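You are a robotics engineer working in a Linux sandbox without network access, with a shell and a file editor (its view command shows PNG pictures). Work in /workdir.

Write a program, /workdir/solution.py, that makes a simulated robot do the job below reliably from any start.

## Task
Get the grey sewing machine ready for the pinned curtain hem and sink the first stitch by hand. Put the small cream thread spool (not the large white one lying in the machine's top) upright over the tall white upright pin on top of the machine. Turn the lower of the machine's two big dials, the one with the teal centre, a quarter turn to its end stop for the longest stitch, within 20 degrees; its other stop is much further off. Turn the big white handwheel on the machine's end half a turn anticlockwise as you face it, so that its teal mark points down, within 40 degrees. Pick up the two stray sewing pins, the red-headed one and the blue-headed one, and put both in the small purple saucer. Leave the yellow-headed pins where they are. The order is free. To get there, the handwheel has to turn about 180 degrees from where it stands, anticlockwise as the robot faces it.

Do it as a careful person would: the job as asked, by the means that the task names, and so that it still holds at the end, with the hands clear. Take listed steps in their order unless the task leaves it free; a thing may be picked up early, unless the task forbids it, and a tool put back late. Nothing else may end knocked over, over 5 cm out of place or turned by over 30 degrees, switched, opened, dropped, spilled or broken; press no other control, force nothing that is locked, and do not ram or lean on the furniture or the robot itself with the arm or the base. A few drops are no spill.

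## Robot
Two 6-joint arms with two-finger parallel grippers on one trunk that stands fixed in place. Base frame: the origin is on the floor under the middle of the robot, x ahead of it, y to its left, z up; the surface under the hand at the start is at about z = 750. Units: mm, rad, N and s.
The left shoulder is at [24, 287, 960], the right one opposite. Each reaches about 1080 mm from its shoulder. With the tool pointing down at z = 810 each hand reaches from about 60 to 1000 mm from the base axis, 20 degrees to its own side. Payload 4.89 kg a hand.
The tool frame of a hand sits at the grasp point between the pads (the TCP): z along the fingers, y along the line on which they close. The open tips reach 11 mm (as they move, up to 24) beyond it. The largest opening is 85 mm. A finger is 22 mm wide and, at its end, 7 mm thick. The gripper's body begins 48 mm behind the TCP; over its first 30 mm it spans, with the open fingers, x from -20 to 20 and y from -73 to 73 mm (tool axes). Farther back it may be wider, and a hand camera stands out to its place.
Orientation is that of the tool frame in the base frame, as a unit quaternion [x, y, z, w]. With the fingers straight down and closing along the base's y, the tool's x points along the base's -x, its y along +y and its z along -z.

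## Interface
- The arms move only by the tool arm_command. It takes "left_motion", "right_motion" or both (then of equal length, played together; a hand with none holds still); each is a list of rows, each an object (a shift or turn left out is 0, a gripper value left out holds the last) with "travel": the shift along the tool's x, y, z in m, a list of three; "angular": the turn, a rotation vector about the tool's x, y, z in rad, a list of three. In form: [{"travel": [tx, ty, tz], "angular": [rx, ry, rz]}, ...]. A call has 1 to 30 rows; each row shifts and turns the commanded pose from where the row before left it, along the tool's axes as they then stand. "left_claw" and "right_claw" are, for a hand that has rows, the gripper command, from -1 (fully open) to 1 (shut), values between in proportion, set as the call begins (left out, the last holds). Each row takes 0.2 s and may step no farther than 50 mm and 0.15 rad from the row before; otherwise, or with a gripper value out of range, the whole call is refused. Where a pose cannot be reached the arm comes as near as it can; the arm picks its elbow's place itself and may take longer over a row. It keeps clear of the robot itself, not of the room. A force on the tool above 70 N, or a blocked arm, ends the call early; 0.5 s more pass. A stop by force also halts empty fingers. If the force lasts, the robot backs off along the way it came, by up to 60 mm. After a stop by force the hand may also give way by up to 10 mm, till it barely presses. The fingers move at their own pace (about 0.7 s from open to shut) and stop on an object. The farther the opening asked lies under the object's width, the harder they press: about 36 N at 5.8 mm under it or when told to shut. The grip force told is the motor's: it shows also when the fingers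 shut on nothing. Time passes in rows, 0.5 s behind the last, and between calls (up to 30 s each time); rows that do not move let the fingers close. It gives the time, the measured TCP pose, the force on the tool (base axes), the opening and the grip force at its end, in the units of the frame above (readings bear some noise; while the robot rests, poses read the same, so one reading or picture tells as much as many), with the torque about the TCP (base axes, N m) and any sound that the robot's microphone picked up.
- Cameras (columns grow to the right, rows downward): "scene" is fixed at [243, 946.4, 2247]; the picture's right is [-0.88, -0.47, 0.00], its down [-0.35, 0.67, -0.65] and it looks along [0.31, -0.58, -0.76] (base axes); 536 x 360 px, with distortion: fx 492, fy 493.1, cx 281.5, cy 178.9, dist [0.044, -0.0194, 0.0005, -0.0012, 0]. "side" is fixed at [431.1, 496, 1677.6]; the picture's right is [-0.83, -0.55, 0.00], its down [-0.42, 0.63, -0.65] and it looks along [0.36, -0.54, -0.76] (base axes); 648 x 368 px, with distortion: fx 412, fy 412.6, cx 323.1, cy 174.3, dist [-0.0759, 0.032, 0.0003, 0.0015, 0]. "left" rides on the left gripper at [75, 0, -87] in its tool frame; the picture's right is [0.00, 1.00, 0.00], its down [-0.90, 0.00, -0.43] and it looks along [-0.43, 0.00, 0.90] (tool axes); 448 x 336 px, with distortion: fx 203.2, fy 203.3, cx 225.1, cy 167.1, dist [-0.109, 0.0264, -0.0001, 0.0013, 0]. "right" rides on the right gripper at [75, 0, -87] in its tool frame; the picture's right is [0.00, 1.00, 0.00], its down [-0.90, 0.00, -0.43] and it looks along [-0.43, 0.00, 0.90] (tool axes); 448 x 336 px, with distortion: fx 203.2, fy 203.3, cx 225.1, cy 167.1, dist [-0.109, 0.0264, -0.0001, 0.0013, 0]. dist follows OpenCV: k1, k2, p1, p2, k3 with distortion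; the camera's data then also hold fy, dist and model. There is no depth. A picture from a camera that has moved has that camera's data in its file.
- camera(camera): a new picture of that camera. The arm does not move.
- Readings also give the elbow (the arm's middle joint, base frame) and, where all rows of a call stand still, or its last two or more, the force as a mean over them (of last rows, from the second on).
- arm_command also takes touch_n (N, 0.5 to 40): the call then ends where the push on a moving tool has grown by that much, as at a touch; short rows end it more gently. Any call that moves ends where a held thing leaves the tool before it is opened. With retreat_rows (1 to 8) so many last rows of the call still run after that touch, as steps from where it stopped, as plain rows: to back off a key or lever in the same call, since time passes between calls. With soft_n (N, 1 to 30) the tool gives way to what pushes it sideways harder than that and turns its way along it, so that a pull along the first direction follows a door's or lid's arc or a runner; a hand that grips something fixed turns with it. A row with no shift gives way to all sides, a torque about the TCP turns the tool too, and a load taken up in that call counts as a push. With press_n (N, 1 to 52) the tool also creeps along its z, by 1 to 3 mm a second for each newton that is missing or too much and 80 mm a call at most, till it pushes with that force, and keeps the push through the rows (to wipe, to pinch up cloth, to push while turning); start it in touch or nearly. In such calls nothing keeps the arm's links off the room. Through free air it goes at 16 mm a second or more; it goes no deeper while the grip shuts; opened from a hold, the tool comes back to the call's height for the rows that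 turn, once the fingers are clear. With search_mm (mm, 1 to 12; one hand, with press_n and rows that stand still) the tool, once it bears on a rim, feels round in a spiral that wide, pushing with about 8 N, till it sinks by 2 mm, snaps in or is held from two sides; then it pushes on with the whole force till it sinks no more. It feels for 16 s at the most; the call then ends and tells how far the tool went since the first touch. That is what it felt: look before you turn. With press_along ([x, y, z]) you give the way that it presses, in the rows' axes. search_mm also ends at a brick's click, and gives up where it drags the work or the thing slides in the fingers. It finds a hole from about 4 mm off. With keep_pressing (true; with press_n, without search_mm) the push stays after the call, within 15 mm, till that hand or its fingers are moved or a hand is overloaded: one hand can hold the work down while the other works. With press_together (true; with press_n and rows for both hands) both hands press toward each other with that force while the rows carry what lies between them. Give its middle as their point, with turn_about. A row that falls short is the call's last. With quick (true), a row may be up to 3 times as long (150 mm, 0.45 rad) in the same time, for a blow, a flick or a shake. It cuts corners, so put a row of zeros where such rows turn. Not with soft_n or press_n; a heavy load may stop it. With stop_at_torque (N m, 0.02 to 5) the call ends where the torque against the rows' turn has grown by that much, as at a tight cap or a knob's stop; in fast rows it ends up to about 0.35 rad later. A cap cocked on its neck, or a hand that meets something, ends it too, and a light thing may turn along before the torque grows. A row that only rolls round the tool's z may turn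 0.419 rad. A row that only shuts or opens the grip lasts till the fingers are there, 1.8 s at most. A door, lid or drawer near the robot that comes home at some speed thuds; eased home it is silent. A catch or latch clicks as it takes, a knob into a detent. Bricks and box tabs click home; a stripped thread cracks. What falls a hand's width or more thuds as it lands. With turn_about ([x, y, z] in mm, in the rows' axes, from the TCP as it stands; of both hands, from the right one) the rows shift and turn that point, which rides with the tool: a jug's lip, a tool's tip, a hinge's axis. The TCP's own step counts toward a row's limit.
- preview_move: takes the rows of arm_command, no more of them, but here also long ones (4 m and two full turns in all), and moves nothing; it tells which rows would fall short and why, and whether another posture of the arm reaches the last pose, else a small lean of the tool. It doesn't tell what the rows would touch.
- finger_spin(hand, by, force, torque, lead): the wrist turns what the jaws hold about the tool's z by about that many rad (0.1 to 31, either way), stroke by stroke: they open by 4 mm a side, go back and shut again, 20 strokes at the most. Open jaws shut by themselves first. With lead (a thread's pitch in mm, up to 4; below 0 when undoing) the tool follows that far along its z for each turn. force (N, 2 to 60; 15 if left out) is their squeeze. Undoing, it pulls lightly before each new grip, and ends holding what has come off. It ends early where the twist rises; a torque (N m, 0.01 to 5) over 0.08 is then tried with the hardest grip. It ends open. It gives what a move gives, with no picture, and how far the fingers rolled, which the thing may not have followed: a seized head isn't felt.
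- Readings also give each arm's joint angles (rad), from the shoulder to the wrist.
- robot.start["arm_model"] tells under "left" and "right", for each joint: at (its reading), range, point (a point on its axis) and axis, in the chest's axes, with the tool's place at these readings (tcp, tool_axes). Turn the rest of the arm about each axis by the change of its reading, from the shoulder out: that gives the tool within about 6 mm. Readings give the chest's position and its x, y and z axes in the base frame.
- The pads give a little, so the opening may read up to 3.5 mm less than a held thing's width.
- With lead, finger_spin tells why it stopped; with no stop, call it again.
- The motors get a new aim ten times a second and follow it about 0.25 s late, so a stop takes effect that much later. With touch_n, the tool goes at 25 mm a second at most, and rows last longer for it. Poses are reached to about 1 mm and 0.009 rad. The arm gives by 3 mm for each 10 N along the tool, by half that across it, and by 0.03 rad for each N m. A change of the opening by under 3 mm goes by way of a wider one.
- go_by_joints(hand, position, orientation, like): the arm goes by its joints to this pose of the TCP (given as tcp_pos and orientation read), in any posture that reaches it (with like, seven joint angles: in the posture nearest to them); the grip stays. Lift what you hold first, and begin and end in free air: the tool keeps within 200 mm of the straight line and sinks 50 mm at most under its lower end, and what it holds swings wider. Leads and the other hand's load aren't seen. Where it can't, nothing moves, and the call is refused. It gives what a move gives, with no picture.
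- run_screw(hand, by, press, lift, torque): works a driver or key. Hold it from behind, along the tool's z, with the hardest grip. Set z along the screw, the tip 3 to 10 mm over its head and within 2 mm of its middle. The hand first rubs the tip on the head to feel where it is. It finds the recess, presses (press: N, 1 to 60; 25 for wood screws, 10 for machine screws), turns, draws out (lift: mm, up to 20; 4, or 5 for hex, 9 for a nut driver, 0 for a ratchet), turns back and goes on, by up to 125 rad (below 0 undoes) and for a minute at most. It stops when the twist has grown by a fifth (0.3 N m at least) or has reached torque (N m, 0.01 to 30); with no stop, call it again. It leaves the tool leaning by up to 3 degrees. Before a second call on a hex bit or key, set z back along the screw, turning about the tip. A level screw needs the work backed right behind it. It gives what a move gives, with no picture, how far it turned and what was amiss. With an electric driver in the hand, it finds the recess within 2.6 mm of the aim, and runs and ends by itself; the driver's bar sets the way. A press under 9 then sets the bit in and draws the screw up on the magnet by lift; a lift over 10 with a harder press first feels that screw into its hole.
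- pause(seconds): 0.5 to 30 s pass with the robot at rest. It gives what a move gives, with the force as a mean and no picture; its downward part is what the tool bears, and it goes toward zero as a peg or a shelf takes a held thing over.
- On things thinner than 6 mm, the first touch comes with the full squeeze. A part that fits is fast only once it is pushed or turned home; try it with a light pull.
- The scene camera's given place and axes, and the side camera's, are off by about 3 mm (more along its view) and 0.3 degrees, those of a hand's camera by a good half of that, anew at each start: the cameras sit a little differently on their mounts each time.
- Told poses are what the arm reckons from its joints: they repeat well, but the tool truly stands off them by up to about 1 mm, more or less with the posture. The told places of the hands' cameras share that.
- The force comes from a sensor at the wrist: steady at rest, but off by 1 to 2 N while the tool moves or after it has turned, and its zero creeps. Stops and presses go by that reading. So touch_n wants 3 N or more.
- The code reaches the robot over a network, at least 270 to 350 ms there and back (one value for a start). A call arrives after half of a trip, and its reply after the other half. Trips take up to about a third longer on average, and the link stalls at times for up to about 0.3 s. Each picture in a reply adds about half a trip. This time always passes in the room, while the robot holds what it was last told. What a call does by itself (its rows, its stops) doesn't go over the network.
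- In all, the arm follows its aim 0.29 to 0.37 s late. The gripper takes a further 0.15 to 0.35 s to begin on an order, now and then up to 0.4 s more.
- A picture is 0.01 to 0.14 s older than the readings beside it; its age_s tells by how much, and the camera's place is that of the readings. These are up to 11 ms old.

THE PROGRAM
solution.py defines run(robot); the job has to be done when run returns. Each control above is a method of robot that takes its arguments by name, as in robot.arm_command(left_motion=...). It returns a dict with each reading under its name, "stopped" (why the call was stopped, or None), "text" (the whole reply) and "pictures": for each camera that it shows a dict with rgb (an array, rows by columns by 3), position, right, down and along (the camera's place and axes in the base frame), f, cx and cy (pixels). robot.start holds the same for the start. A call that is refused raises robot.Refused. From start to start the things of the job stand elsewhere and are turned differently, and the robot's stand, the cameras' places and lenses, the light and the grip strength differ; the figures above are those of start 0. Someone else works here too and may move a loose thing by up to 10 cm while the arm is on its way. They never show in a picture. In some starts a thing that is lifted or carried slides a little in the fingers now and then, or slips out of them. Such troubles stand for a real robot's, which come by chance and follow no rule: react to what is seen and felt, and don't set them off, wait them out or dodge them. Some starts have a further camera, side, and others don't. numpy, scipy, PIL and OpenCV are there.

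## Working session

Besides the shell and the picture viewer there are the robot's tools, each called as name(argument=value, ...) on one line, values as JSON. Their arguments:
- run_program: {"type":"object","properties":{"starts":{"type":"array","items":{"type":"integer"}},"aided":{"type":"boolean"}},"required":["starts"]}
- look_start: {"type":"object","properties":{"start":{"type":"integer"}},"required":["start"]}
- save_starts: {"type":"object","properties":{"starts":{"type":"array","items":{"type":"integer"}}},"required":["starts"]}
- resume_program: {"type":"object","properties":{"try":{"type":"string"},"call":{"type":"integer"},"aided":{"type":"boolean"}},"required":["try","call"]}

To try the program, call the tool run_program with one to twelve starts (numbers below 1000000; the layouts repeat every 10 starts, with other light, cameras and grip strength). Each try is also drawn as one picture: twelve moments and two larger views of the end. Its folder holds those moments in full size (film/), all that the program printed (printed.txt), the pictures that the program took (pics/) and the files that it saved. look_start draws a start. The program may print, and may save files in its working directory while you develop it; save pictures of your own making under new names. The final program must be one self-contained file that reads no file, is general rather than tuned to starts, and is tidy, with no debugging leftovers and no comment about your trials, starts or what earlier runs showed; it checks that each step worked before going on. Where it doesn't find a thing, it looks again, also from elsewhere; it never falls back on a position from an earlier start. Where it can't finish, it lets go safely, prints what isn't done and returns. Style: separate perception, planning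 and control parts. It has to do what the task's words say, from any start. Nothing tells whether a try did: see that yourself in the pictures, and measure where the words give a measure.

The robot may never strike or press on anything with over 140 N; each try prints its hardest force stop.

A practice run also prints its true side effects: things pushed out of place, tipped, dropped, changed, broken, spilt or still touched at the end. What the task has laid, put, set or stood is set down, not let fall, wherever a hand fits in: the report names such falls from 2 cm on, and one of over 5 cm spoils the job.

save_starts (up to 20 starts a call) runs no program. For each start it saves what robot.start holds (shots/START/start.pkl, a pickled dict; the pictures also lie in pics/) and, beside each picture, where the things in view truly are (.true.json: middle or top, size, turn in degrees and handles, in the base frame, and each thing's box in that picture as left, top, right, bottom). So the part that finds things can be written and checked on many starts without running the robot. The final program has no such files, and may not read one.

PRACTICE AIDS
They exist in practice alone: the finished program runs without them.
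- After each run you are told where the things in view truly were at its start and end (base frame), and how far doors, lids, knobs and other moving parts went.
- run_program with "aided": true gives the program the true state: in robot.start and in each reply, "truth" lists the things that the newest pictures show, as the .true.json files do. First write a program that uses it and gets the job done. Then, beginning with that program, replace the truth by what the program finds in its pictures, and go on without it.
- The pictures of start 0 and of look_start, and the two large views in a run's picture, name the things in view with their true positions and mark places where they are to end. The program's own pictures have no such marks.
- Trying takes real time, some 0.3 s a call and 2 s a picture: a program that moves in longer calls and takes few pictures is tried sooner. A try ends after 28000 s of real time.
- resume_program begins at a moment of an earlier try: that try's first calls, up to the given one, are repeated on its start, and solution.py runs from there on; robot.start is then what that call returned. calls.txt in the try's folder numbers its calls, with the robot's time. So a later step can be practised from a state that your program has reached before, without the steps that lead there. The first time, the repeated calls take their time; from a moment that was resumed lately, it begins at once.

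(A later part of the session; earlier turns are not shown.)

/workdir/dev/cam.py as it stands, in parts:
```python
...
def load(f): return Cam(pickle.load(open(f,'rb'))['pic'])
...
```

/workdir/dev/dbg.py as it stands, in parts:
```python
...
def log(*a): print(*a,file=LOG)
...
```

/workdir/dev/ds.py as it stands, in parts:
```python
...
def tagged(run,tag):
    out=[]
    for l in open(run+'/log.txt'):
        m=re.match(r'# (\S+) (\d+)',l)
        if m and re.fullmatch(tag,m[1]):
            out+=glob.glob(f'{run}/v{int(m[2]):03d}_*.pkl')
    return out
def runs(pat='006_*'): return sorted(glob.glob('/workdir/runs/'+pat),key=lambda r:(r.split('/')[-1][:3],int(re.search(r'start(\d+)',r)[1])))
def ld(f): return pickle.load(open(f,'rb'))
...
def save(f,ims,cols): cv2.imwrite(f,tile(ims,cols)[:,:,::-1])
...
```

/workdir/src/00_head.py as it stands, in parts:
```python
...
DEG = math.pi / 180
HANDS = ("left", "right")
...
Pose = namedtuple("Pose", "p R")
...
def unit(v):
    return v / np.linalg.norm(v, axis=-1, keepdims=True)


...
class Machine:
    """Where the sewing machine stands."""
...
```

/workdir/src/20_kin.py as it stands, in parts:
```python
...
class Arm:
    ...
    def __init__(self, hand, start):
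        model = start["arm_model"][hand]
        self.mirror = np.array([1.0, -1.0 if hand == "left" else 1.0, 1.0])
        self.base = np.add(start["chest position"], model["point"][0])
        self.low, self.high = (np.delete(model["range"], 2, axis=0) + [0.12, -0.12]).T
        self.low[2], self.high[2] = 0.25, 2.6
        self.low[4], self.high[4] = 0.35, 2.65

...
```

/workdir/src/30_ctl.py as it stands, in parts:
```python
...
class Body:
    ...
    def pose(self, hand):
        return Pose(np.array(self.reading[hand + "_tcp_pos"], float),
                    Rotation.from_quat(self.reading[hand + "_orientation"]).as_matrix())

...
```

View /workdir/tmp/z.png

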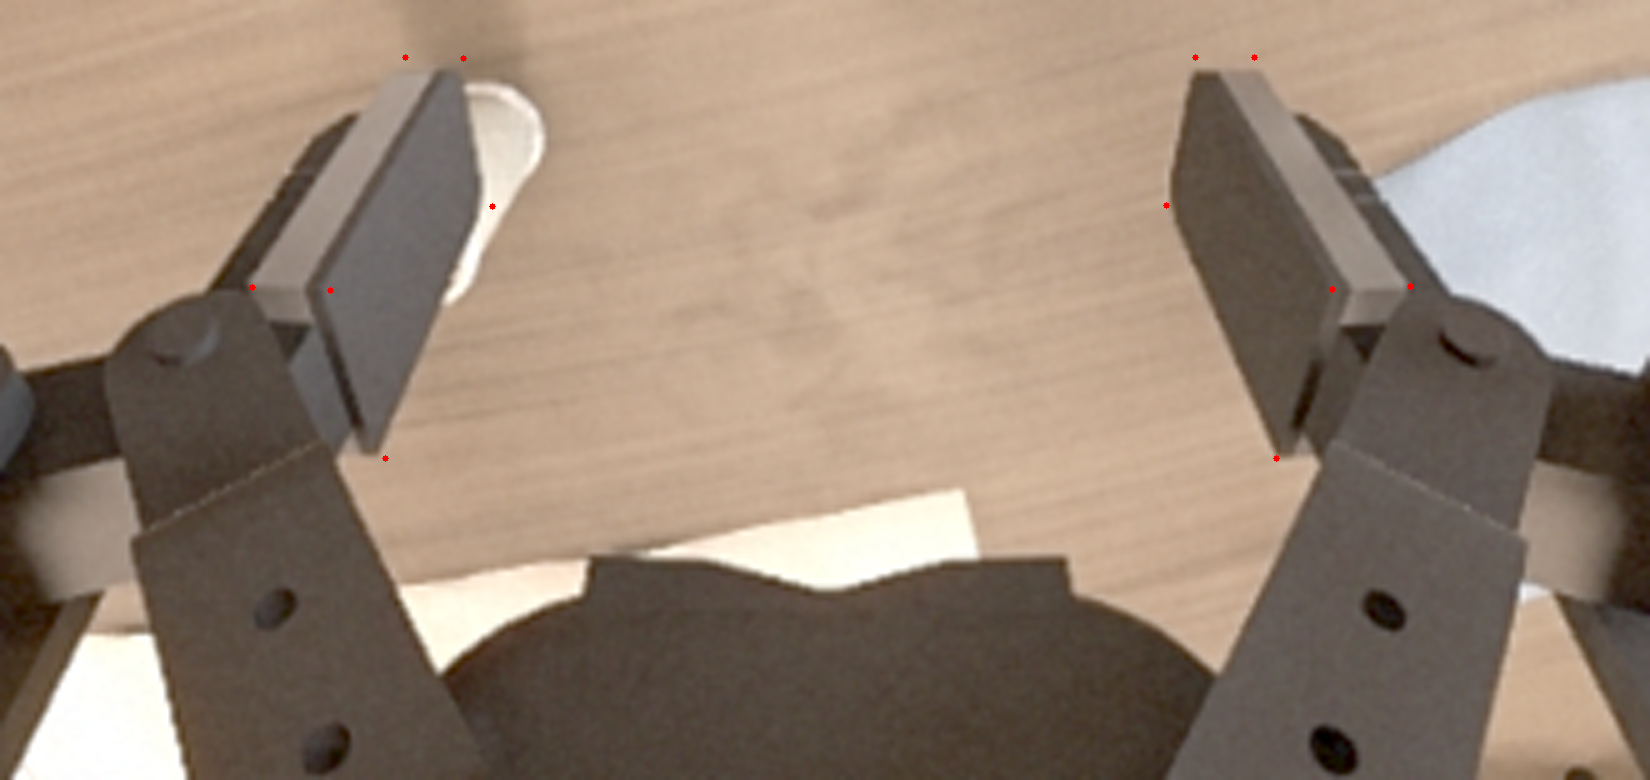

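```bash
cd /workdir && cat > src/10_view.py <<'E'
# ======================================================================================
# Perception
# ======================================================================================

# Points on a thing's outline and, for each, the way out of the thing, square to the line of sight.
Outline = namedtuple("Outline", "points out")


class View:
    """A picture and the geometry of the camera that took it."""

    def __init__(self, picture, correction=0.0):
        self.tone = np.log(cv2.GaussianBlur(np.asarray(picture["rgb"], np.float32), (0, 0), 0.6) + 20)
        self.eye = np.asarray(picture["position"], float) + correction
        self.axes = unit(np.array([picture["right"], picture["down"], picture["along"]], float))
        self.focal = float(picture["f"])
        self.lens = np.array([[self.focal, 0, picture["cx"]], [0, picture.get("fy", self.focal), picture["cy"]], [0, 0, 1]])
        self.bend = np.asarray(picture.get("dist", np.zeros(5)), float)

    def project(self, points):
        """Pixel places of points; those far outside the field of view go to -9."""
        local = (points - self.eye) @ self.axes.T
        x, y = np.moveaxis(local[..., :2] / np.maximum(local[..., 2:], 1e-3), -1, 0)
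        k1, k2, p1, p2, k3 = self.bend
        r = x * x + y * y
        gain = 1 + r * (k1 + r * (k2 + r * k3))
        bent = np.stack([x * gain + 2 * p1 * x * y + p2 * (r + 2 * x * x), y * gain + 2 * p2 * x * y + p1 * (r + 2 * y * y)], -1)
        return np.where(r[..., None] < 3, bent * np.diag(self.lens)[:2] + self.lens[:2, 2], -9)

    def tones(self, points):
        """The logarithms of red, green and blue where the points show; NaN outside the picture."""
        pixels = self.project(points).astype(np.float32).reshape(-1, 2)
        sheet = np.resize(pixels, (len(pixels) // 512 + 1, 512, 2))
        found = cv2.remap(self.tone, sheet, None, cv2.INTER_LINEAR, borderValue=(math.nan,) * 3)
        return found.reshape(-1, 3)[:len(pixels)].reshape(np.shape(points))

    def hit(self, pixels, height):
        """Where the lines of sight of pixels meet the level plane at height."""
        flat = cv2.undistortPointsIter(np.asarray(pixels, float).reshape(-1, 1, 2), self.lens, self.bend, None, None,
                                       (cv2.TERM_CRITERIA_COUNT, 20, 0))[:, 0]
        rays = np.column_stack([flat, np.ones(len(flat))]) @ self.axes
        return self.eye + rays * ((height - self.eye[2]) / np.minimum(rays[:, 2:], -1e-3))

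    def pixel_size(self, points):
        return np.linalg.norm(points - self.eye, axis=-1, keepdims=True) / self.focal

    def steps(self, outline, offsets, gap):
        """The tone inside less the tone outside, over gap pixels, at each pixel offset across the outline."""
        across = (outline.out * self.pixel_size(outline.points))[..., None, :]
        inside, outside = (self.tones(outline.points[..., None, :] + across * (np.asarray(offsets) + side)[:, None])
                           for side in (-gap / 2, gap / 2))
        return np.nan_to_num(inside - outside)


def brighter(step):
    return np.maximum(step.mean(axis=-1), 0)


def darker(step):
    return brighter(-step)


def different(step):
    return np.sqrt(np.square(step).mean(axis=-1) + 3 * step.var(axis=-1))


def joined(*outlines):
    return Outline(*(np.concatenate(part, axis=-2) for part in zip(*outlines)))


def outline_along(eye, points, tangents, outward):
    out = unit(np.cross(tangents, points - eye))
    return Outline(points, out * np.sign(np.sum(out * outward, axis=-1, keepdims=True)))


def segment(eye, a, b, outward, count):
    a, b, outward = (np.asarray(v, float)[..., None, :] for v in (a, b, outward))
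    return outline_along(eye, a + (b - a) * np.linspace(0.1, 0.9, count)[:, None], b - a, outward)


def toward_eye(eye, centre, axis):
    """The way from an axis to the eye, square to that axis, and the way square to both."""
    side = unit(np.cross(axis, eye - centre) + 1e-9)
    return np.cross(side, axis), side


def arc(eye, centre, axis, radius, count, first=-180, last=180):
    """Part of a circle; its angles (degrees) count from the side that is nearest to the eye."""
    near, side = (v[..., None, :] for v in toward_eye(eye, centre, axis))
    angles = (first + (last - first) * (np.arange(count)[:, None] + 0.5) / count) * DEG
    radial = np.cos(angles) * near + np.sin(angles) * side
    return outline_along(eye, centre[..., None, :] + radius * radial, np.cos(angles) * side - np.sin(angles) * near, radial)


def flanks(eye, a, b, radius, count):
    """The two straight sides of a cylinder from a to b."""
    near, side = toward_eye(eye, a, unit(b - a))
    lean = radius / np.maximum(np.sum((eye - a) * near, axis=-1, keepdims=True), 2 * radius)
    ways = [lean * near + sign * np.sqrt(1 - lean ** 2) * side for sign in (1, -1)]
    return joined(*(segment(eye, a + radius * way, b + radius * way, way, count) for way in ways))


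def edge_score(view, outline, kind, gap):
    """From 0 to 1: how well the picture bears out each of a stack of outlines."""
    return np.tanh(kind(view.steps(outline, [0], gap))[..., 0] / 0.25).mean(axis=-1)


def fit(model, guess, spread, reaches=(5, 3, 2, 2)):
    """Adjusts parameters until the model's outlines lie on edges of the pictures.

    model(parameters) lists (view, outline, kind of edge); spread is how well guess is known.
    Returns the parameters and the share of the outline that ends on an edge.
    """
    guess = best = np.asarray(guess, float)
    for reach in reaches:
        offsets, found = np.arange(-reach, reach + 0.01, 0.25), []
        for view, outline, kind in model(best):
            strength = kind(view.steps(outline, offsets, 2))
            peak = (strength * np.exp(-0.5 * (offsets / reach) ** 2)).argmax(axis=1)
            height = strength[np.arange(len(peak)), peak]
            crest = np.maximum(strength - 0.75 * height[:, None], 0) * (np.abs(offsets - offsets[peak, None]) <= 1.5) + 1e-9
            edge = outline.points + outline.out * view.pixel_size(outline.points) * (crest @ offsets / crest.sum(axis=1))[:, None]
            found.append((unit(edge - view.eye), np.tanh((height / 0.1) ** 2)))
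        trust = np.concatenate([weight for _, weight in found])

        def misses(parameters):
            return np.concatenate([view.focal * np.sum(outline.out * rays, axis=1)
                                   for (view, outline, _), (rays, _) in zip(model(parameters), found)])

        for _ in range(4):
            miss = misses(best)
            slopes = np.column_stack([(misses(best + nudge) - miss) * 100 for nudge in np.diag(spread) / 100])
            weighted = slopes.T * trust / (1 + (miss / (0.3 * reach)) ** 2)
            best = best - spread * np.linalg.solve(weighted @ slopes + np.eye(len(best)), weighted @ miss + (best - guess) / spread)
    return best, float(np.mean(trust * (np.abs(misses(best)) < 1.0)))


E
cat > dev/lib.py <<'E'
import sys,glob,types
sys.path.insert(0,'/workdir/dev')
from ds import *
for _f in sorted(glob.glob('/workdir/src/*.py')): exec(compile(open(_f).read(),_f,'exec'))
def pose_of(r,h): return Pose(np.array(r[h+'_tcp_pos'],float),Rotation.from_quat(r[h+'_orientation']).as_matrix())
def hand_of(f): return f[:-4].split('_')[-1]
def truth(d,name): return [t for t in d['truth'] or [] if t['name']==name]
OFF={0:(0,0),1:(-100,-100),2:(-50,-50),3:(0,0),4:(0,0),5:(0,0),6:(0,0),7:(50,0),8:(-50,-50),9:(0,-50)}
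def num(r): return int(re.search(r'start(\d+)',r)[1])
def trueM(n): return Machine(792+OFF[n%10][0],-241+OFF[n%10][1],-.18)
def draw(view,pts,sc=4,pad=15,gamma=.8,col=(255,0,0),box=None):
    rgb=np.clip(np.exp(view.tone)-20,0,255); uv=view.project(np.concatenate([np.reshape(p,(-1,3)) for p in pts]))
    lo=np.maximum(uv.min(0)-pad,0).astype(int); hi=(uv.max(0)+pad).astype(int)
    if box is not None: lo,hi=np.array(box[:2]),np.array(box[2:])
    im=cv2.resize((255*(rgb[lo[1]:hi[1],lo[0]:hi[0]]/255)**gamma).astype(np.uint8),None,fx=sc,fy=sc,interpolation=cv2.INTER_CUBIC)
    for u in uv: cv2.circle(im,tuple(np.round((u-lo+.5)*sc-.5).astype(int).tolist()),1,col,-1)
    return im
E
cat > tmp/a.py <<'E'
import sys; sys.path.insert(0,'/workdir/dev')
from lib import *
import copy
def fingers(eye,w,tip=11):
    parts=[]
    for s in(1,-1):
        y=s*w/2
        parts+=[segment(eye,(-11,y,tip),(-11,y,tip-36),-X,10),segment(eye,(-11,y,tip),(11,y,tip),Z,8),segment(eye,(11,y,tip),(11,y+s*7,tip),Z,6)]
    return joined(*parts)
def calib(pic,pose,w):
    v=View(pic); e0=pose.R.T@(v.eye-pose.p)
    def model(c):
        o=fingers(e0+c,w); return [(v,Outline(pose.p+(o.points-c)@pose.R.T,o.out@pose.R.T),darker)]
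    c,q=fit(model,np.zeros(3),np.full(3,3.),(9,5,3,2,2)); return c,q,e0,model(c)[0]
if __name__=='__main__':
  A=[]
  for n in range(20):
    s=ld(f'/workdir/shots/{n}/start.pkl')
    for h in HANDS:
        c,q,e0,_=calib(s['pictures'][h],pose_of(s,h),85.2); A.append([*c,*e0])
        more=[]
        if n<10:
            for f in tagged(runs()[n],'survey|spooltop')[:3]:
                if hand_of(f)==h: d=ld(f); more.append(calib(d['pic'],pose_of(d['last'],h),85.2)[0].round(1))
        print(n,h,c.round(1),round(q,2),e0.round(1),*more)
  A=np.array(A); print(A.mean(0),A.std(0),(A[:,:3]+A[:,3:]).std(0))
E
python3 tmp/a.py
```

```text
0 left [ 1.4 -1.2  2.7] 0.71 [ 74.7  -1.  -87.9] [ 1.8 -1.9 -0.8] [ 1.4 -1.   0.4]
0 right [ 0.5 -0.2  4.3] 0.35 [ 74.6  -0.2 -87.8] [ 1.  -0.2  2.8]
1 left [-1.8  0.1  1. ] 0.71 [ 75.5   1.  -87.7] [-3.5  0.9 -1.8] [-3.1  0.6 -2.1]
1 right [-0. -0.  4.] 0.55 [ 75.5   0.1 -88.2] [ 1.  -0.2  3.3]
2 left [1.7 0.1 3.4] 0.67 [ 74.7  -1.1 -87.9] [0.6 0.2 2.1] [ 0.4 -0.   2.1]
2 right [-0.7  0.5  4.1] 0.64 [ 75.   -0.1 -87.9] [0.3 0.1 2.9]
3 left [ 0.3 -1.9  3.4] 0.67 [ 75.8   1.  -88.2] [-1.6 -1.3  1.5] [-1.1 -1.7  2. ]
3 right [-0.9 -0.9  2.5] 0.61 [ 75.4   0.4 -88. ] [-1.1 -0.1  2.5]
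4 left [1.4 1.7 3.5] 0.52 [ 74.6  -1.2 -88.1] [0.8 1.3 1.3] [1.  1.9 1.5]
4 right [3.2 0.7 0.5] 0.56 [ 74.7   0.  -88. ] [1.6 2.2 3.2]
5 left [-0.3  0.9  2.7] 0.67 [ 74.1  -0.6 -88.3] [-1.2  0.3  0.9] [-1.   0.4  1.1]
5 right [ 2.1 -1.3  0.6] 0.56 [ 74.7  -0.2 -87.9] [-0.   0.8  3.5]
6 left [1.1 0.3 4.5] 0.6 [ 74.6  -0.6 -87.8] [-0.4 -0.3  2.9] [-0.2 -0.5  3.4]
6 right [ 1.2 -1.1  0.9] 0.62 [ 74.7   0.1 -87.6] [ 0.1 -0.1  2.3]
7 left [-0.8 -0.4  2.7] 0.75 [ 75.5   0.7 -88. ] [-1.5 -0.3  2.7] [-1.3 -0.6  2.2]
7 right [ 4.3 -3.7 -4.5] 0.56 [ 75.3   0.  -87.9] [-0.4 -0.5  3.2]
8 left [1.4 0.2 5.8] 0.62 [ 74.4  -0.7 -87.5] [-0.1 -0.2  4.6] [ 0.2 -0.3  5. ]
8 right [ 1.6 -1.1  1. ] 0.7 [ 74.6  -0.1 -88.1] [ 1.2 -1.   2.6]
9 left [ 0.5 -1.5  3. ] 0.65 [ 74.4   0.7 -87.7] [-1.4 -1.2  1.9] [-1.3 -1.2  2. ]
9 right [1.7 1.  2.9] 0.65 [ 74.7   0.  -87.8] [2.  0.8 3.2]
10 left [ 0.6 -0.5  2.4] 0.71 [ 75.7   0.4 -87.8]
10 right [ 1.7 -0.4  2.5] 0.61 [ 75.3  -0.2 -87.8]
11 left [ 0.1 -2.2  2.6] 0.71 [ 75.2   1.  -87.8]
11 right [ 3.8 -1.6 -3.2] 0.53 [ 75.6   0.5 -87.8]
12 left [-1.7 -0.3  2.8] 0.54 [ 76.1  -0.3 -88. ]
12 right [ 0.   0.9 -0.1] 0.74 [ 75.1  -0.6 -87.5]
13 left [-0.7  1.4  4.6] 0.67 [ 76.    0.6 -88.1]
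13 right [1.3 1.7 1.6] 0.64 [ 75.3  -0.1 -87.8]
14 left [ 0.  -0.1  2. ] 0.62 [ 75.6  -1.1 -87.8]
14 right [ 0.1 -0.6  2.1] 0.58 [ 75.3  -0.3 -88. ]
15 left [ 1.8 -0.4  7. ] 0.6 [ 75.9   0.3 -87.8]
15 right [ 2.  -0.6  3.9] 0.72 [ 75.4   0.1 -87.7]
16 left [ 1.5 -0.2  4.6] 0.56 [ 75.2   1.2 -87.6]
16 right [ 4.1 -3.5 -6.1] 0.69 [ 75.1   0.2 -87.7]
17 left [-0.2 -0.4  4.2] 0.69 [ 76.    0.9 -88.1]
17 right [ 3.3 -1.2  0.5] 0.59 [ 75.4   0.4 -88.2]
18 left [ 1.  -0.8  0.8] 0.65 [ 75.1   0.7 -87.7]
18 right [-0.1  0.8  1.6] 0.6 [ 75.1   0.  -87.6]
19 left [1.1 2.6 3.2] 0.67 [ 74.6  -0.5 -87.8]
19 right [-0.1  0.6  4.6] 0.61 [ 74.8  -0.2 -87.8]
[ 9.32202367e-01 -3.12144246e-01  2.26424951e+00  7.51321155e+01
  3.25013449e-02 -8.78711790e+01] [1.43684136 1.27411124 2.49251798 0.49348343 0.60925578 0.19323639] [1.41393469 1.2003975  2.48604668]
```

```bash
cd /workdir && cat > tmp/b.py <<'E'
from a import *
ims=[]
for n,h in((0,'left'),(7,'right'),(1,'left')):
    s=ld(f'/workdir/shots/{n}/start.pkl')
    c,q,e0,(v,o,_)=calib(s['pictures'][h],pose_of(s,h),85.2); ims.append(draw(v,[o.points],3,box=(80,180,370,336),gamma=.6))
    d=ld([f for f in tagged(runs()[n],'survey|spooltop') if hand_of(f)==h][0]); c,q,e0,(v,o,_)=calib(d['pic'],pose_of(d['last'],h),85.2); ims.append(draw(v,[o.points],3,box=(80,180,370,336),gamma=.6)); print(q)
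save('/workdir/tmp/z.png',ims,2)
E
python3 tmp/b.py
```

```text
0.7209747433662415
0.7708333134651184
0.74886554479599
```

View /workdir/tmp/z.png

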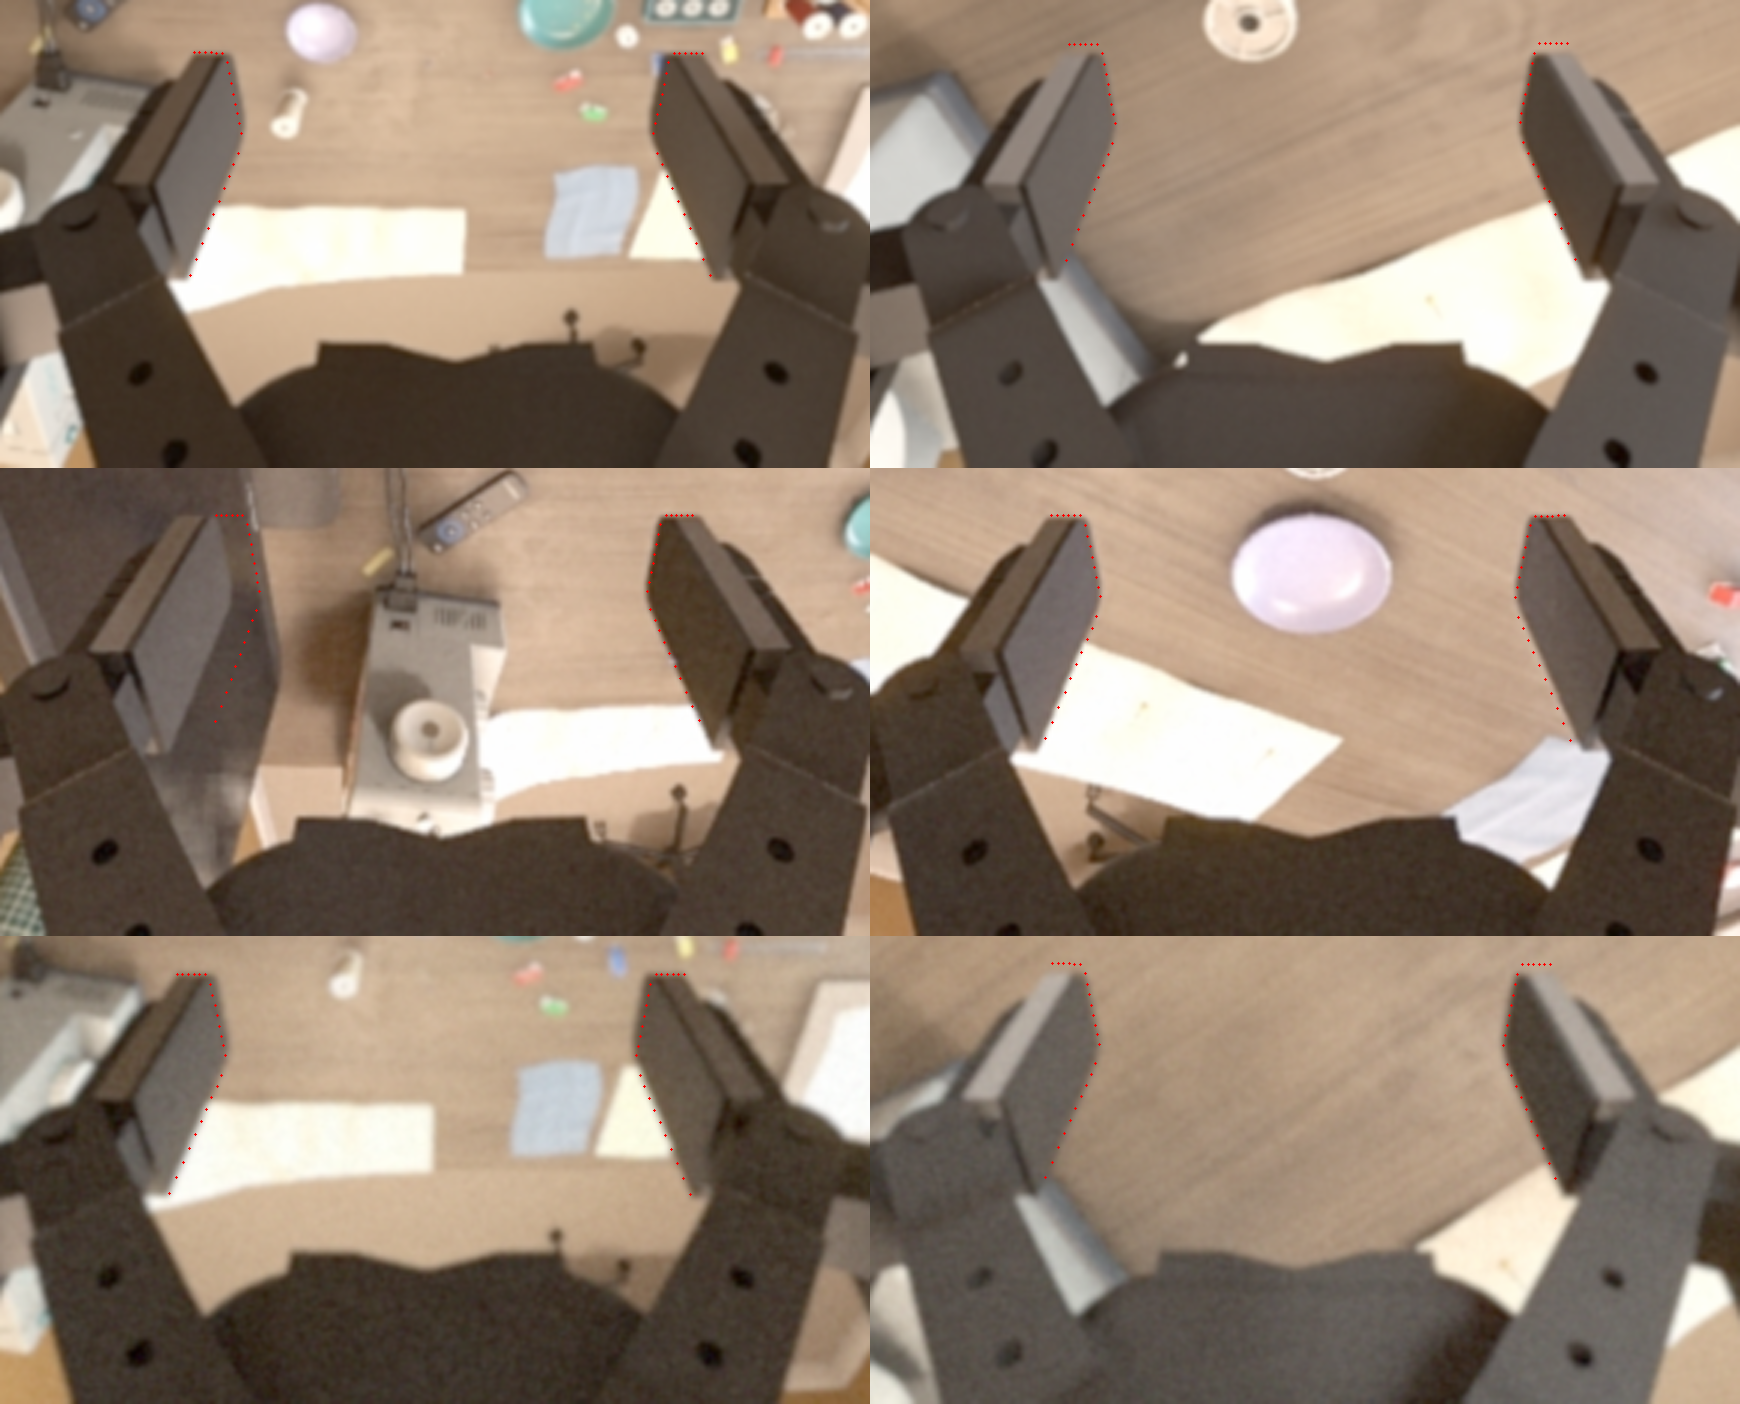

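```bash
cd /workdir && python3 - <<'E'
s=open('src/10_view.py').read()
s=s.replace('''self.tone = np.log(cv2.GaussianBlur(np.asarray(picture["rgb"], np.float32), (0, 0), 0.6) + 20)''','''self.rgb = cv2.GaussianBlur(np.asarray(picture["rgb"], np.float32), (0, 0), 0.6)''')
s=s.replace('''    def tones(self, points):
        """The logarithms of red, green and blue where the points show; NaN outside the picture."""''','''    def colours(self, points):
        """Red, green and blue where the points show; NaN outside the picture."""''').replace('self.tone,','self.rgb,')
s=s.replace('''    def hit(self''','''    def tones(self, points):
        """Colours as logarithms, so that their differences don't depend on the light."""
        return np.log(self.colours(points) + 10)

    def hit(self''')
s=s.replace('''"""The tone inside less the tone outside, over gap pixels, at each pixel offset across the outline."""''','''"""The relative fall in colour from inside to outside, over gap pixels, at pixel offsets across the outline."""''')
s=s.replace("(self.tones(outline.points","(self.colours(outline.points").replace("np.nan_to_num(inside - outside)","np.nan_to_num((inside - outside) / ((inside + outside).mean(axis=-2, keepdims=True) / 2 + 20))")
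open('src/10_view.py','w').write(s)
s=open('dev/lib.py').read().replace("np.clip(np.exp(view.tone)-20,0,255)","view.rgb"); open('dev/lib.py','w').write(s)
E
cat > tmp/a.py <<'E'
import sys; sys.path.insert(0,'/workdir/dev')
from lib import *
d=ld(tagged(runs()[5],'survey')[1]); P=pose_of(d['last'],'left')
def toolview(pic,P):
    v=View(pic); v.eye=P.R.T@(v.eye-P.p); v.axes=v.axes@P.R; return v
v=toolview(d['pic'],P)
def onx(uv,x):
    uv=(np.array(uv)+.5)/5-.5+[60,180]
    n=cv2.undistortPointsIter(uv.reshape(-1,1,2),v.lens,v.bend,None,None,(1,20,0))[:,0]; r=np.c_[n,np.ones(len(n))]@v.axes
    return v.eye+r*((x-v.eye[0])/r[:,:1])
print(onx([(440,672),(500,627),(583,597),(590,557),(710,560),(830,592),(945,562),(1067,558),(1074,597),(1155,625),(1218,672)],25).round(1))
print(onx([(330,440),(470,720),(1332,445),(1190,720),(133,545),(180,760)],19.5).round(1))
E
python3 tmp/a.py
```

```text
[[ 25.  -18.  -63.5]
 [ 25.  -15.7 -61.3]
 [ 25.  -12.1 -59.7]
 [ 25.  -12.1 -57.6]
 [ 25.   -6.1 -57.7]
 [ 25.   -0.2 -59.3]
 [ 25.    5.6 -57.8]
 [ 25.   11.7 -57.7]
 [ 25.   11.6 -59.7]
 [ 25.   15.2 -61.2]
 [ 25.   17.5 -63.5]]
[[ 19.5 -31.4 -47.2]
 [ 19.5 -17.8 -63. ]
 [ 19.5  31.1 -47.6]
 [ 19.5  17.4 -63. ]
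 [ 19.5 -40.  -54.9]
 [ 19.5 -31.3 -65.4]]
```

save_starts(starts=[20,21,22,23,24,25,26,27,28,29,30,31,32,33,34,35,36,37,38,39])

```text
shots/20: start.pkl, pics/000_scene.true.json, pics/000_right.true.json, pics/000_left.true.json, pics/000_side.true.json
shots/21: start.pkl, pics/000_scene.true.json, pics/000_right.true.json, pics/000_left.true.json, pics/000_side.true.json
shots/22: start.pkl, pics/000_scene.true.json, pics/000_right.true.json, pics/000_left.true.json, pics/000_side.true.json
shots/23: start.pkl, pics/000_scene.true.json, pics/000_right.true.json, pics/000_left.true.json, pics/000_side.true.json
shots/24: start.pkl, pics/000_scene.true.json, pics/000_right.true.json, pics/000_left.true.json, pics/000_side.true.json
shots/25: start.pkl, pics/000_scene.true.json, pics/000_right.true.json, pics/000_left.true.json, pics/000_side.true.json
shots/26: start.pkl, pics/000_scene.true.json, pics/000_right.true.json, pics/000_left.true.json, pics/000_side.true.json
shots/27: start.pkl, pics/000_scene.true.json, pics/000_right.true.json, pics/000_left.true.json, pics/000_side.true.json
shots/28: start.pkl, pics/000_scene.true.json, pics/000_right.true.json, pics/000_left.true.json, pics/000_side.true.json
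shots/29: start.pkl, pics/000_scene.true.json, pics/000_right.true.json, pics/000_left.true.json, pics/000_side.true.json
shots/30: start.pkl, pics/000_scene.true.json, pics/000_right.true.json, pics/000_left.true.json, pics/000_side.true.json
shots/31: start.pkl, pics/000_scene.true.json, pics/000_right.true.json, pics/000_left.true.json, pics/000_side.true.json
shots/32: start.pkl, pics/000_scene.true.json, pics/000_right.true.json, pics/000_left.true.json, pics/000_side.true.json
shots/33: start.pkl, pics/000_scene.true.json, pics/000_right.true.json, pics/000_left.true.json, pics/000_side.true.json
shots/34: start.pkl, pics/000_scene.true.json, pics/000_right.true.json, pics/000_left.true.json, pics/000_side.true.json
shots/35: start.pkl, pics/000_scene.true.json, pics/000_right.true.json, pics/000_left.true.json, pics/000_side.true.json
shots/36: start.pkl, pics/000_scene.true.json, pics/000_right.true.json, pics/000_left.true.json, pics/000_side.true.json
shots/37: start.pkl, pics/000_scene.true.json, pics/000_right.true.json, pics/000_left.true.json, pics/000_side.true.json
shots/38: start.pkl, pics/000_scene.true.json, pics/000_right.true.json, pics/000_left.true.json, pics/000_side.true.json
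shots/39: start.pkl, pics/000_scene.true.json, pics/000_right.true.json, pics/000_left.true.json, pics/000_side.true.json
```

```bash
cd /workdir && cat > tmp/a.py <<'E'
import sys; sys.path.insert(0,'/workdir/dev')
from lib import *
def toolview(pic,P):
    v=View(pic); v.eye=P.R.T@(v.eye-P.p); v.axes=v.axes@P.R; return v
G=np.array([[25,0,-59.3],[25,5.9,-57.7],[25,11.9,-57.7],[25,11.9,-59.7],[25,15.4,-61.2],[25,17.8,-63.5],[19.5,17.6,-63],[19.5,31.2,-47.4],[-11,42.6,-24],[-11,42.6,10.5],[11,42.6,10.5]])
SEG=[(0,1,Z,6),(1,2,Z,6),(2,3,Y,4),(3,4,Z,4),(4,5,Z,3),(6,7,-Y,12),(8,9,-X,8),(9,10,Z,6)]
def grip(eye,G,c):
    c=np.asarray(c)
    return joined(*(segment(eye,G[i]*m-c,G[j]*m-c,o*m,n) for m in(np.ones(3),np.array([1,-1,1])) for i,j,o,n in SEG))
def grid(*ax): return np.stack(np.meshgrid(*ax,indexing='ij'),-1).reshape(-1,len(ax))
def calib(v,G):
    cs=grid(*[np.arange(-4,4.1,.8)]*3); c=cs[edge_score(v,grip(v.eye,G,cs),darker,4).argmax()]
    return fit(lambda c:[(v,grip(v.eye,G,c),darker)],c,np.full(3,3.),(3,2,2))
if __name__=='__main__':
  V=[]
  for n in range(40):
    s=ld(f'/workdir/shots/{n}/start.pkl')
    for h in HANDS: V.append(toolview(s['pictures'][h],pose_of(s,h)))
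  for it in range(3):
    R=[calib(v,G) for v in V]; C=np.array([r[0] for r in R]); Q=np.array([r[1] for r in R])
    ok=Q>np.quantile(Q,.15); m=C[ok].mean(0); print('mean',m.round(2),C[ok].std(0).round(2),'L',C[::2].mean(0).round(2),'R',C[1::2].mean(0).round(2),'Q',np.quantile(Q,[0,.1,.5,.9]).round(2))
    G=G-m*[1,0,1]; C-=m*[1,0,1]
    sp=np.full(G.shape,3.); sp[0,1]=1e-3
    idx=np.argsort(-Q)[:30]
    g,q=fit(lambda g:[(V[i],grip(V[i].eye,g.reshape(-1,3),C[i]),darker) for i in idx],G.ravel(),sp.ravel()*.1,(2,))
    G=g.reshape(-1,3); print(G.round(2).tolist(),q)
  np.save('/workdir/tmp/G.npy',G)
  for n in range(10):
    for k,h in enumerate(HANDS):
        more=[]
        for f in tagged(runs()[n],'survey|spooltop|dial')[:4]:
            if hand_of(f)==h: d=ld(f); c,q=calib(toolview(d['pic'],pose_of(d['last'],h)),G); more+=[c.round(1),round(q,2)]
        c,q=calib(V[2*n+k],G); print(n,h,c.round(1),round(q,2),*more)
E
time python3 tmp/a.py
```

```text
mean [-0.24  0.04  0.13] [1.28 1.   1.4 ] L [-0.46 -0.11  0.55] R [-0.28  0.15  0.09] Q [0.59 0.76 0.87 0.96]
[[25.2, -0.0, -59.39], [25.21, 5.99, -57.77], [25.16, 11.77, -57.72], [25.19, 11.82, -59.66], [25.15, 15.27, -61.31], [25.12, 17.7, -63.72], [19.86, 17.69, -63.21], [19.85, 31.17, -47.5], [-10.73, 42.61, -24.13], [-10.64, 42.59, 10.45], [11.24, 42.58, 10.37]] 0.9494772553443909
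mean [-0.08  0.02  0.15] [1.31 0.99 1.42] L [-0.21 -0.1   0.42] R [-0.04  0.14 -0.02] Q [0.66 0.78 0.89 0.96]
[[25.23, -0.0, -59.5], [25.22, 6.02, -57.87], [25.14, 11.76, -57.8], [25.17, 11.81, -59.74], [25.18, 15.22, -61.4], [25.17, 17.71, -63.86], [20.11, 17.71, -63.37], [20.07, 31.18, -47.65], [-10.63, 42.58, -24.27], [-10.5, 42.57, 10.32], [11.32, 42.63, 10.2]] 0.9514544606208801
mean [-0.03 -0.02  0.  ] [1.32 0.98 1.42] L [-0.12 -0.1   0.27] R [ 0.03  0.15 -0.17] Q [0.67 0.78 0.9  0.96]
[[25.21, -0.0, -59.48], [25.19, 6.05, -57.83], [25.07, 11.78, -57.74], [25.11, 11.83, -59.7], [25.16, 15.19, -61.34], [25.17, 17.72, -63.85], [20.3, 17.72, -63.38], [20.24, 31.18, -47.66], [-10.57, 42.57, -24.28], [-10.42, 42.56, 10.32], [11.34, 42.63, 10.18]] 0.9518519043922424
0 left [ 1.8 -0.9 -1.3] 0.94 [ 2.6 -1.5 -2. ] 0.89 [ 1.9 -0.7 -1.2] 0.9 [ 2.2 -2.3 -2.8] 0.89
0 right [ 1.4 -0.3 -0.8] 0.81 [ 1.  -0.1 -1.2] 0.88
1 left [-0.6 -0.1 -3. ] 0.89 [-1.8  0.8 -3. ] 0.96 [-1.2  0.5 -3.2] 0.94 [-0.6  1.4 -2.5] 0.83
1 right [ 0.2 -0.1  0.1] 0.87 [ 0.8 -0.2 -0.5] 0.93
2 left [0.6 0.8 0.8] 0.92 [1.  0.4 0.9] 0.98 [0.8 0.2 1.1] 0.96 [ 0.9 -0.2 -0.6] 0.95
2 right [-0.4  0.3  0.4] 0.89 [-0.2  0.4  0.4] 0.71
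3 left [-0.8 -1.4  0.7] 0.96 [-1.1 -1.2  0.4] 0.89 [-0.9 -1.6  0.1] 0.97 [-0.5 -0.2  0.8] 0.95
3 right [-1.7 -0.4  0.5] 0.9 [-1.8 -0.5  0.4] 0.94
4 left [0.6 1.7 0.7] 0.96 [1.2 1.2 0.1] 0.92 [1.3 1.7 0.2] 0.98 [ 1.2  0.2 -0.6] 0.92
4 right [-0.1  1.9  1.5] 0.71 [-0.5  2.6  1.7] 0.64
5 left [-0.6  0.7  0.3] 0.96 [-0.4  0.4 -0.1] 0.93 [-0.2  0.3 -0. ] 0.97 [-0.7 -0.7 -0.6] 0.95
5 right [-1.2  0.4  1.8] 0.8 [-1.2  0.7  1.2] 0.78
6 left [-0.4  0.1  1.8] 0.98 [ 0.1 -0.2  1.6] 0.91 [-0.1 -0.3  1.9] 0.97 [-0.5 -1.2  1. ] 0.94
6 right [ 0.6 -0.5 -1.1] 0.9 [ 0.4 -0.3 -1. ] 0.93
7 left [-1.1 -0.4  1.6] 0.87 [-1.4 -0.3  1.7] 0.9 [-0.9 -0.8  1.4] 0.95 [-1.1  0.4  1.9] 0.93
7 right [-1.5 -0.4  1. ] 0.78 [-1.5 -0.8  1.2] 0.93
8 left [-0.7  0.7  3.1] 0.9 [-0.6 -0.1  3.4] 0.92 [-0.1 -0.2  3.8] 0.95 [-0.4 -0.8  2.7] 0.92
8 right [ 2.  -1.  -0.5] 0.9 [ 1.3 -1.  -1.5] 0.98
9 left [-0.3 -1.1  0.5] 0.97 [-0.8 -0.9  0.4] 0.9 [-0.7 -1.1  0.4] 0.97 [-1.1 -1.3  0.3] 0.96
9 right [ 2.1  0.8 -1.4] 0.86 [ 1.9  0.6 -1. ] 0.97
real	0m33.208s
user	0m31.546s
sys	0m3.322s
```

```bash
cd /workdir && cat > tmp/b.py <<'E'
from a import *
G=np.load('/workdir/tmp/G.npy')
for n in(0,1):
  for f in sorted(glob.glob(runs()[n]+'/v*.pkl')):
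    h=hand_of(f)
    if h not in HANDS: continue
    d=ld(f); P=pose_of(d['last'],h); v=toolview(d['pic'],P)
    x=''
    if d['last'][h+'_width']>84: c,q=calib(v,G); x=(v.eye+c).round(1),round(q,2)
    print(f[-14:-4],v.eye.round(1),(P.R@(v.eye-[75.1,0,-87.9])).round(1),'tcp',P.p.round(),d['last']['chest position'],d['last']['chest axes'][0],*x)
E
python3 tmp/b.py
```

```text
/v003_left [ 74.3  -0.2 -86.6] [ 0.8 -1.2 -0.5] tcp [ 704.  -88. 1060.] [-0.1, 0.0, 960.1] [1.0, 0.0, 0.0001] [ 76.7  -2.1 -89.2] 0.89
/v005_left [ 74.1  -0.5 -87.2] [ 0.7 -0.9 -0.7] tcp [815.  29. 881.] [0.0, 0.0, 960.1] [1.0, 0.0, 0.0] [ 76.7  -2.  -89.2] 0.89
/v007_left [ 74.7  -1.3 -88.1] [ 0.1 -1.4  0.1] tcp [842. 218. 881.] [0.0, 0.1, 960.1] [1.0, 0.0002, 0.0] [ 76.7  -2.  -89.2] 0.9
v011_right [ 74.8  -0.4 -87.3] [ 0.5 -0.1 -0.6] tcp [807. -13. 900.] [-0.1, 0.0, 960.1] [1.0, 0.0001, 0.0001] [ 75.8  -0.4 -88.5] 0.88
v013_right [ 74.4  -0.1 -87.9] [0.6 0.1 0.4] tcp [790. -12. 850.] [0.0, 0.0, 960.1] [1.0, 0.0, 0.0]
v017_right [ 74.7   0.2 -88. ] [0.2 0.3 0.3] tcp [799.  -8. 832.] [0.0, 0.0, 960.1] [1.0, 0.0, 0.0]
v020_right [ 74.5   0.3 -87.7] [ 0.5 -0.4  0.1] tcp [ 818. -278. 1150.] [0.0, 0.0, 960.1] [1.0, 0.0, 0.0]
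v022_right [ 74.7   0.5 -87.4] [ 0.6 -0.3 -0.2] tcp [ 821. -276. 1138.] [-0.1, 0.0, 960.1] [1.0, 0.0, 0.0001]
v027_right [ 74.5   0.4 -87.8] [ 0.6 -0.4  0.2] tcp [ 808. -249. 1133.] [0.1, 0.0, 960.1] [1.0, 0.0, -0.0001]
/v030_left [ 74.5   0.2 -86.5] [ 0.7 -1.3 -0.6] tcp [ 853. -121.  939.] [0.0, 0.0, 960.1] [1.0, -0.0001, 0.0] [ 76.7  -2.1 -89.3] 0.89
/v032_left [ 73.6  -0.8 -86.9] [ 1.3 -1.3  0.7] tcp [ 697. -210. 1019.] [-0.1, 0.0, 960.1] [1.0, 0.0, 0.0001] [ 76.5  -1.9 -89.3] 0.87
/v034_left [ 74.2  -0.7 -88.3] [ 0.5 -1.1  0.3] tcp [838.  15. 834.] [0.1, 0.1, 960.1] [1.0, 0.0001, -0.0001] [ 76.5  -2.  -89.2] 0.88
/v036_left [ 74.   -0.3 -88.4] [ 0.8 -0.9  0.5] tcp [729.  44. 823.] [0.0, 0.0, 960.1] [1.0, 0.0001, 0.0] [ 76.6  -1.9 -89.3] 0.91
/v038_left [ 74.5  -0.7 -88.2] [ 0.4 -0.8  0.3] tcp [794. 234. 809.] [0.0, 0.1, 960.1] [1.0, 0.0001, 0.0] [ 76.6  -2.  -89.2] 0.91
/v040_left [ 73.8  -0.1 -87.6] [ 0.9 -1.  -0.3] tcp [783. 240. 819.] [0.0, 0.0, 960.1] [1.0, 0.0, 0.0]
/v047_left [ 74.2  -0.5 -88.2] [ 0.8 -0.7  0.2] tcp [715.  48. 830.] [0.0, 0.0, 960.1] [1.0, -0.0001, 0.0]
/v052_left [ 74.2  -0.4 -88.1] [ 0.6 -0.8  0.2] tcp [729.  44. 823.] [-0.1, 0.0, 960.1] [1.0, 0.0, 0.0001] [ 76.7  -2.  -89.2] 0.91
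/v054_left [ 74.3  -0.8 -87.7] [ 0.5 -1.  -0.2] tcp [780. 162. 809.] [0.0, 0.0, 960.1] [1.0, 0.0001, 0.0] [ 76.6  -2.  -89.2] 0.86
/v056_left [ 76.5   0.2 -87.7] [ 0.8 -1.2 -0.2] tcp [778. 161. 820.] [0.0, 0.0, 960.1] [1.0, 0.0, 0.0]
/v063_left [ 74.5  -0.8 -87.9] [ 0.4 -0.9 -0.1] tcp [714.  49. 831.] [0.1, 0.0, 960.1] [1.0, 0.0, -0.0001]
/v068_left [ 74.2  -0.6 -87.9] [ 0.5 -1.  -0. ] tcp [729.  44. 823.] [0.0, 0.0, 960.1] [1.0, 0.0, 0.0] [ 77.1  -2.1 -89.5] 0.89
/v003_left [ 75.4   0.2 -88.5] [-0.3  0.5  0.3] tcp [ 605. -187. 1060.] [0.1, 0.1, 959.9] [1.0, 0.0, 0.0] [ 75.    0.9 -90.9] 0.91
/v005_left [ 76.5   0.2 -87.8] [-1.   1.   0.1] tcp [736. -83. 883.] [0.2, 0.1, 959.9] [1.0, 0.0, -0.0001] [ 74.8   1.  -90.8] 0.96
/v007_left [ 76.2   0.4 -87.7] [-0.8  0.8  0. ] tcp [741. 119. 883.] [0.1, 0.2, 959.9] [1.0, 0.0001, 0.0] [ 74.9   0.9 -90.9] 0.94
v011_right [ 75.    0.2 -87.4] [ 0.   0.3 -0.5] tcp [678.  12. 865.] [0.1, 0.2, 959.9] [1.0, 0.0001, 0.0] [ 75.7  -0.  -87.9] 0.93
v013_right [ 75.3   0.2 -87.5] [-0.1  0.2 -0.4] tcp [646.  -3. 851.] [0.0, 0.0, 959.9] [1.0, 0.0, 0.0001]
v017_right [ 74.6   0.4 -87.8] [0.2 0.6 0.2] tcp [655.   1. 832.] [0.0, 0.1, 959.9] [1.0, 0.0, 0.0001]
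v020_right [ 75.5  -0.  -87.8] [-0.1  0.2 -0.3] tcp [ 718. -378. 1149.] [0.1, 0.1, 959.9] [1.0, 0.0, 0.0]
v022_right [ 74.8  -0.5 -87.8] [-0.3 -0.5  0. ] tcp [ 720. -377. 1139.] [0.1, 0.1, 959.9] [1.0, 0.0, 0.0]
v027_right [ 75.3  -0.3 -87.9] [-0.3 -0.  -0.1] tcp [ 707. -349. 1134.] [0.1, 0.1, 959.9] [1.0, 0.0, 0.0]
/v030_left [ 75.6  -0.3 -88.6] [-0.6  0.6  0.1] tcp [ 752. -222.  938.] [0.1, 0.0, 959.9] [1.0, -0.0001, 0.0] [ 75.   1. -91.] 0.83
/v032_left [ 75.    0.6 -88.3] [-0.1  0.7  0.3] tcp [ 598. -311. 1020.] [0.0, 0.0, 959.9] [1.0, 0.0, 0.0001] [ 74.8   1.1 -90.9] 0.9
/v034_left [ 76.3   0.8 -87.8] [-0.5  1.3 -0. ] tcp [738. -87. 834.] [0.1, 0.1, 959.9] [1.0, 0.0, 0.0] [ 74.8   1.  -90.9] 0.91
/v036_left [ 75.8   0.3 -87.8] [-0.5  0.6 -0. ] tcp [747. 117. 836.] [0.0, 0.2, 959.9] [1.0, 0.0001, 0.0001] [ 74.9   1.  -91. ] 0.9
/v038_left [ 76.1   0.5 -87.9] [-0.6  0.9 -0. ] tcp [600. 102. 823.] [0.0, 0.1, 959.9] [1.0, 0.0, 0.0001] [ 74.9   1.  -90.9] 0.92
/v040_left [ 76.3   0.5 -87.4] [-0.9  0.9 -0.5] tcp [728. 108. 809.] [0.2, 0.1, 959.9] [1.0, 0.0, -0.0001] [ 75.    1.  -90.8] 0.93
/v042_left [ 74.9  -1.  -88.1] [-0.6  0.9  0.2] tcp [726. 112. 818.] [0.1, 0.1, 959.9] [1.0, 0.0, 0.0]
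/v049_left [ 76.3   0.8 -87.2] [-1.   1.1 -0.6] tcp [583. 108. 831.] [0.1, 0.1, 959.9] [1.0, 0.0, 0.0]
/v054_left [ 76.1   0.5 -87.7] [-0.6  0.9 -0.1] tcp [600. 103. 823.] [0.1, 0.1, 959.9] [1.0, 0.0, 0.0] [ 75.3   1.1 -91.1] 0.85
/v056_left [ 76.3   1.  -87.8] [-0.8  1.4 -0.1] tcp [796. 139. 810.] [0.2, 0.1, 959.9] [1.0, 0.0, 0.0] [ 75.2   1.  -90.9] 0.97
/v058_left [ 75.1   1.  -87.9] [-0.6  0.8 -0. ] tcp [786. 138. 819.] [0.0, 0.1, 959.9] [1.0, 0.0, 0.0001]
/v065_left [ 75.8   1.1 -88. ] [-0.4  1.3  0.2] tcp [583. 107. 831.] [0.0, 0.1, 959.9] [1.0, 0.0, 0.0001]
/v070_left [ 76.2   0.3 -88.2] [-0.8  0.8  0.3] tcp [600. 103. 823.] [0.1, 0.1, 959.9] [1.0, 0.0, 0.0] [ 74.8   1.  -90.9] 0.89
```

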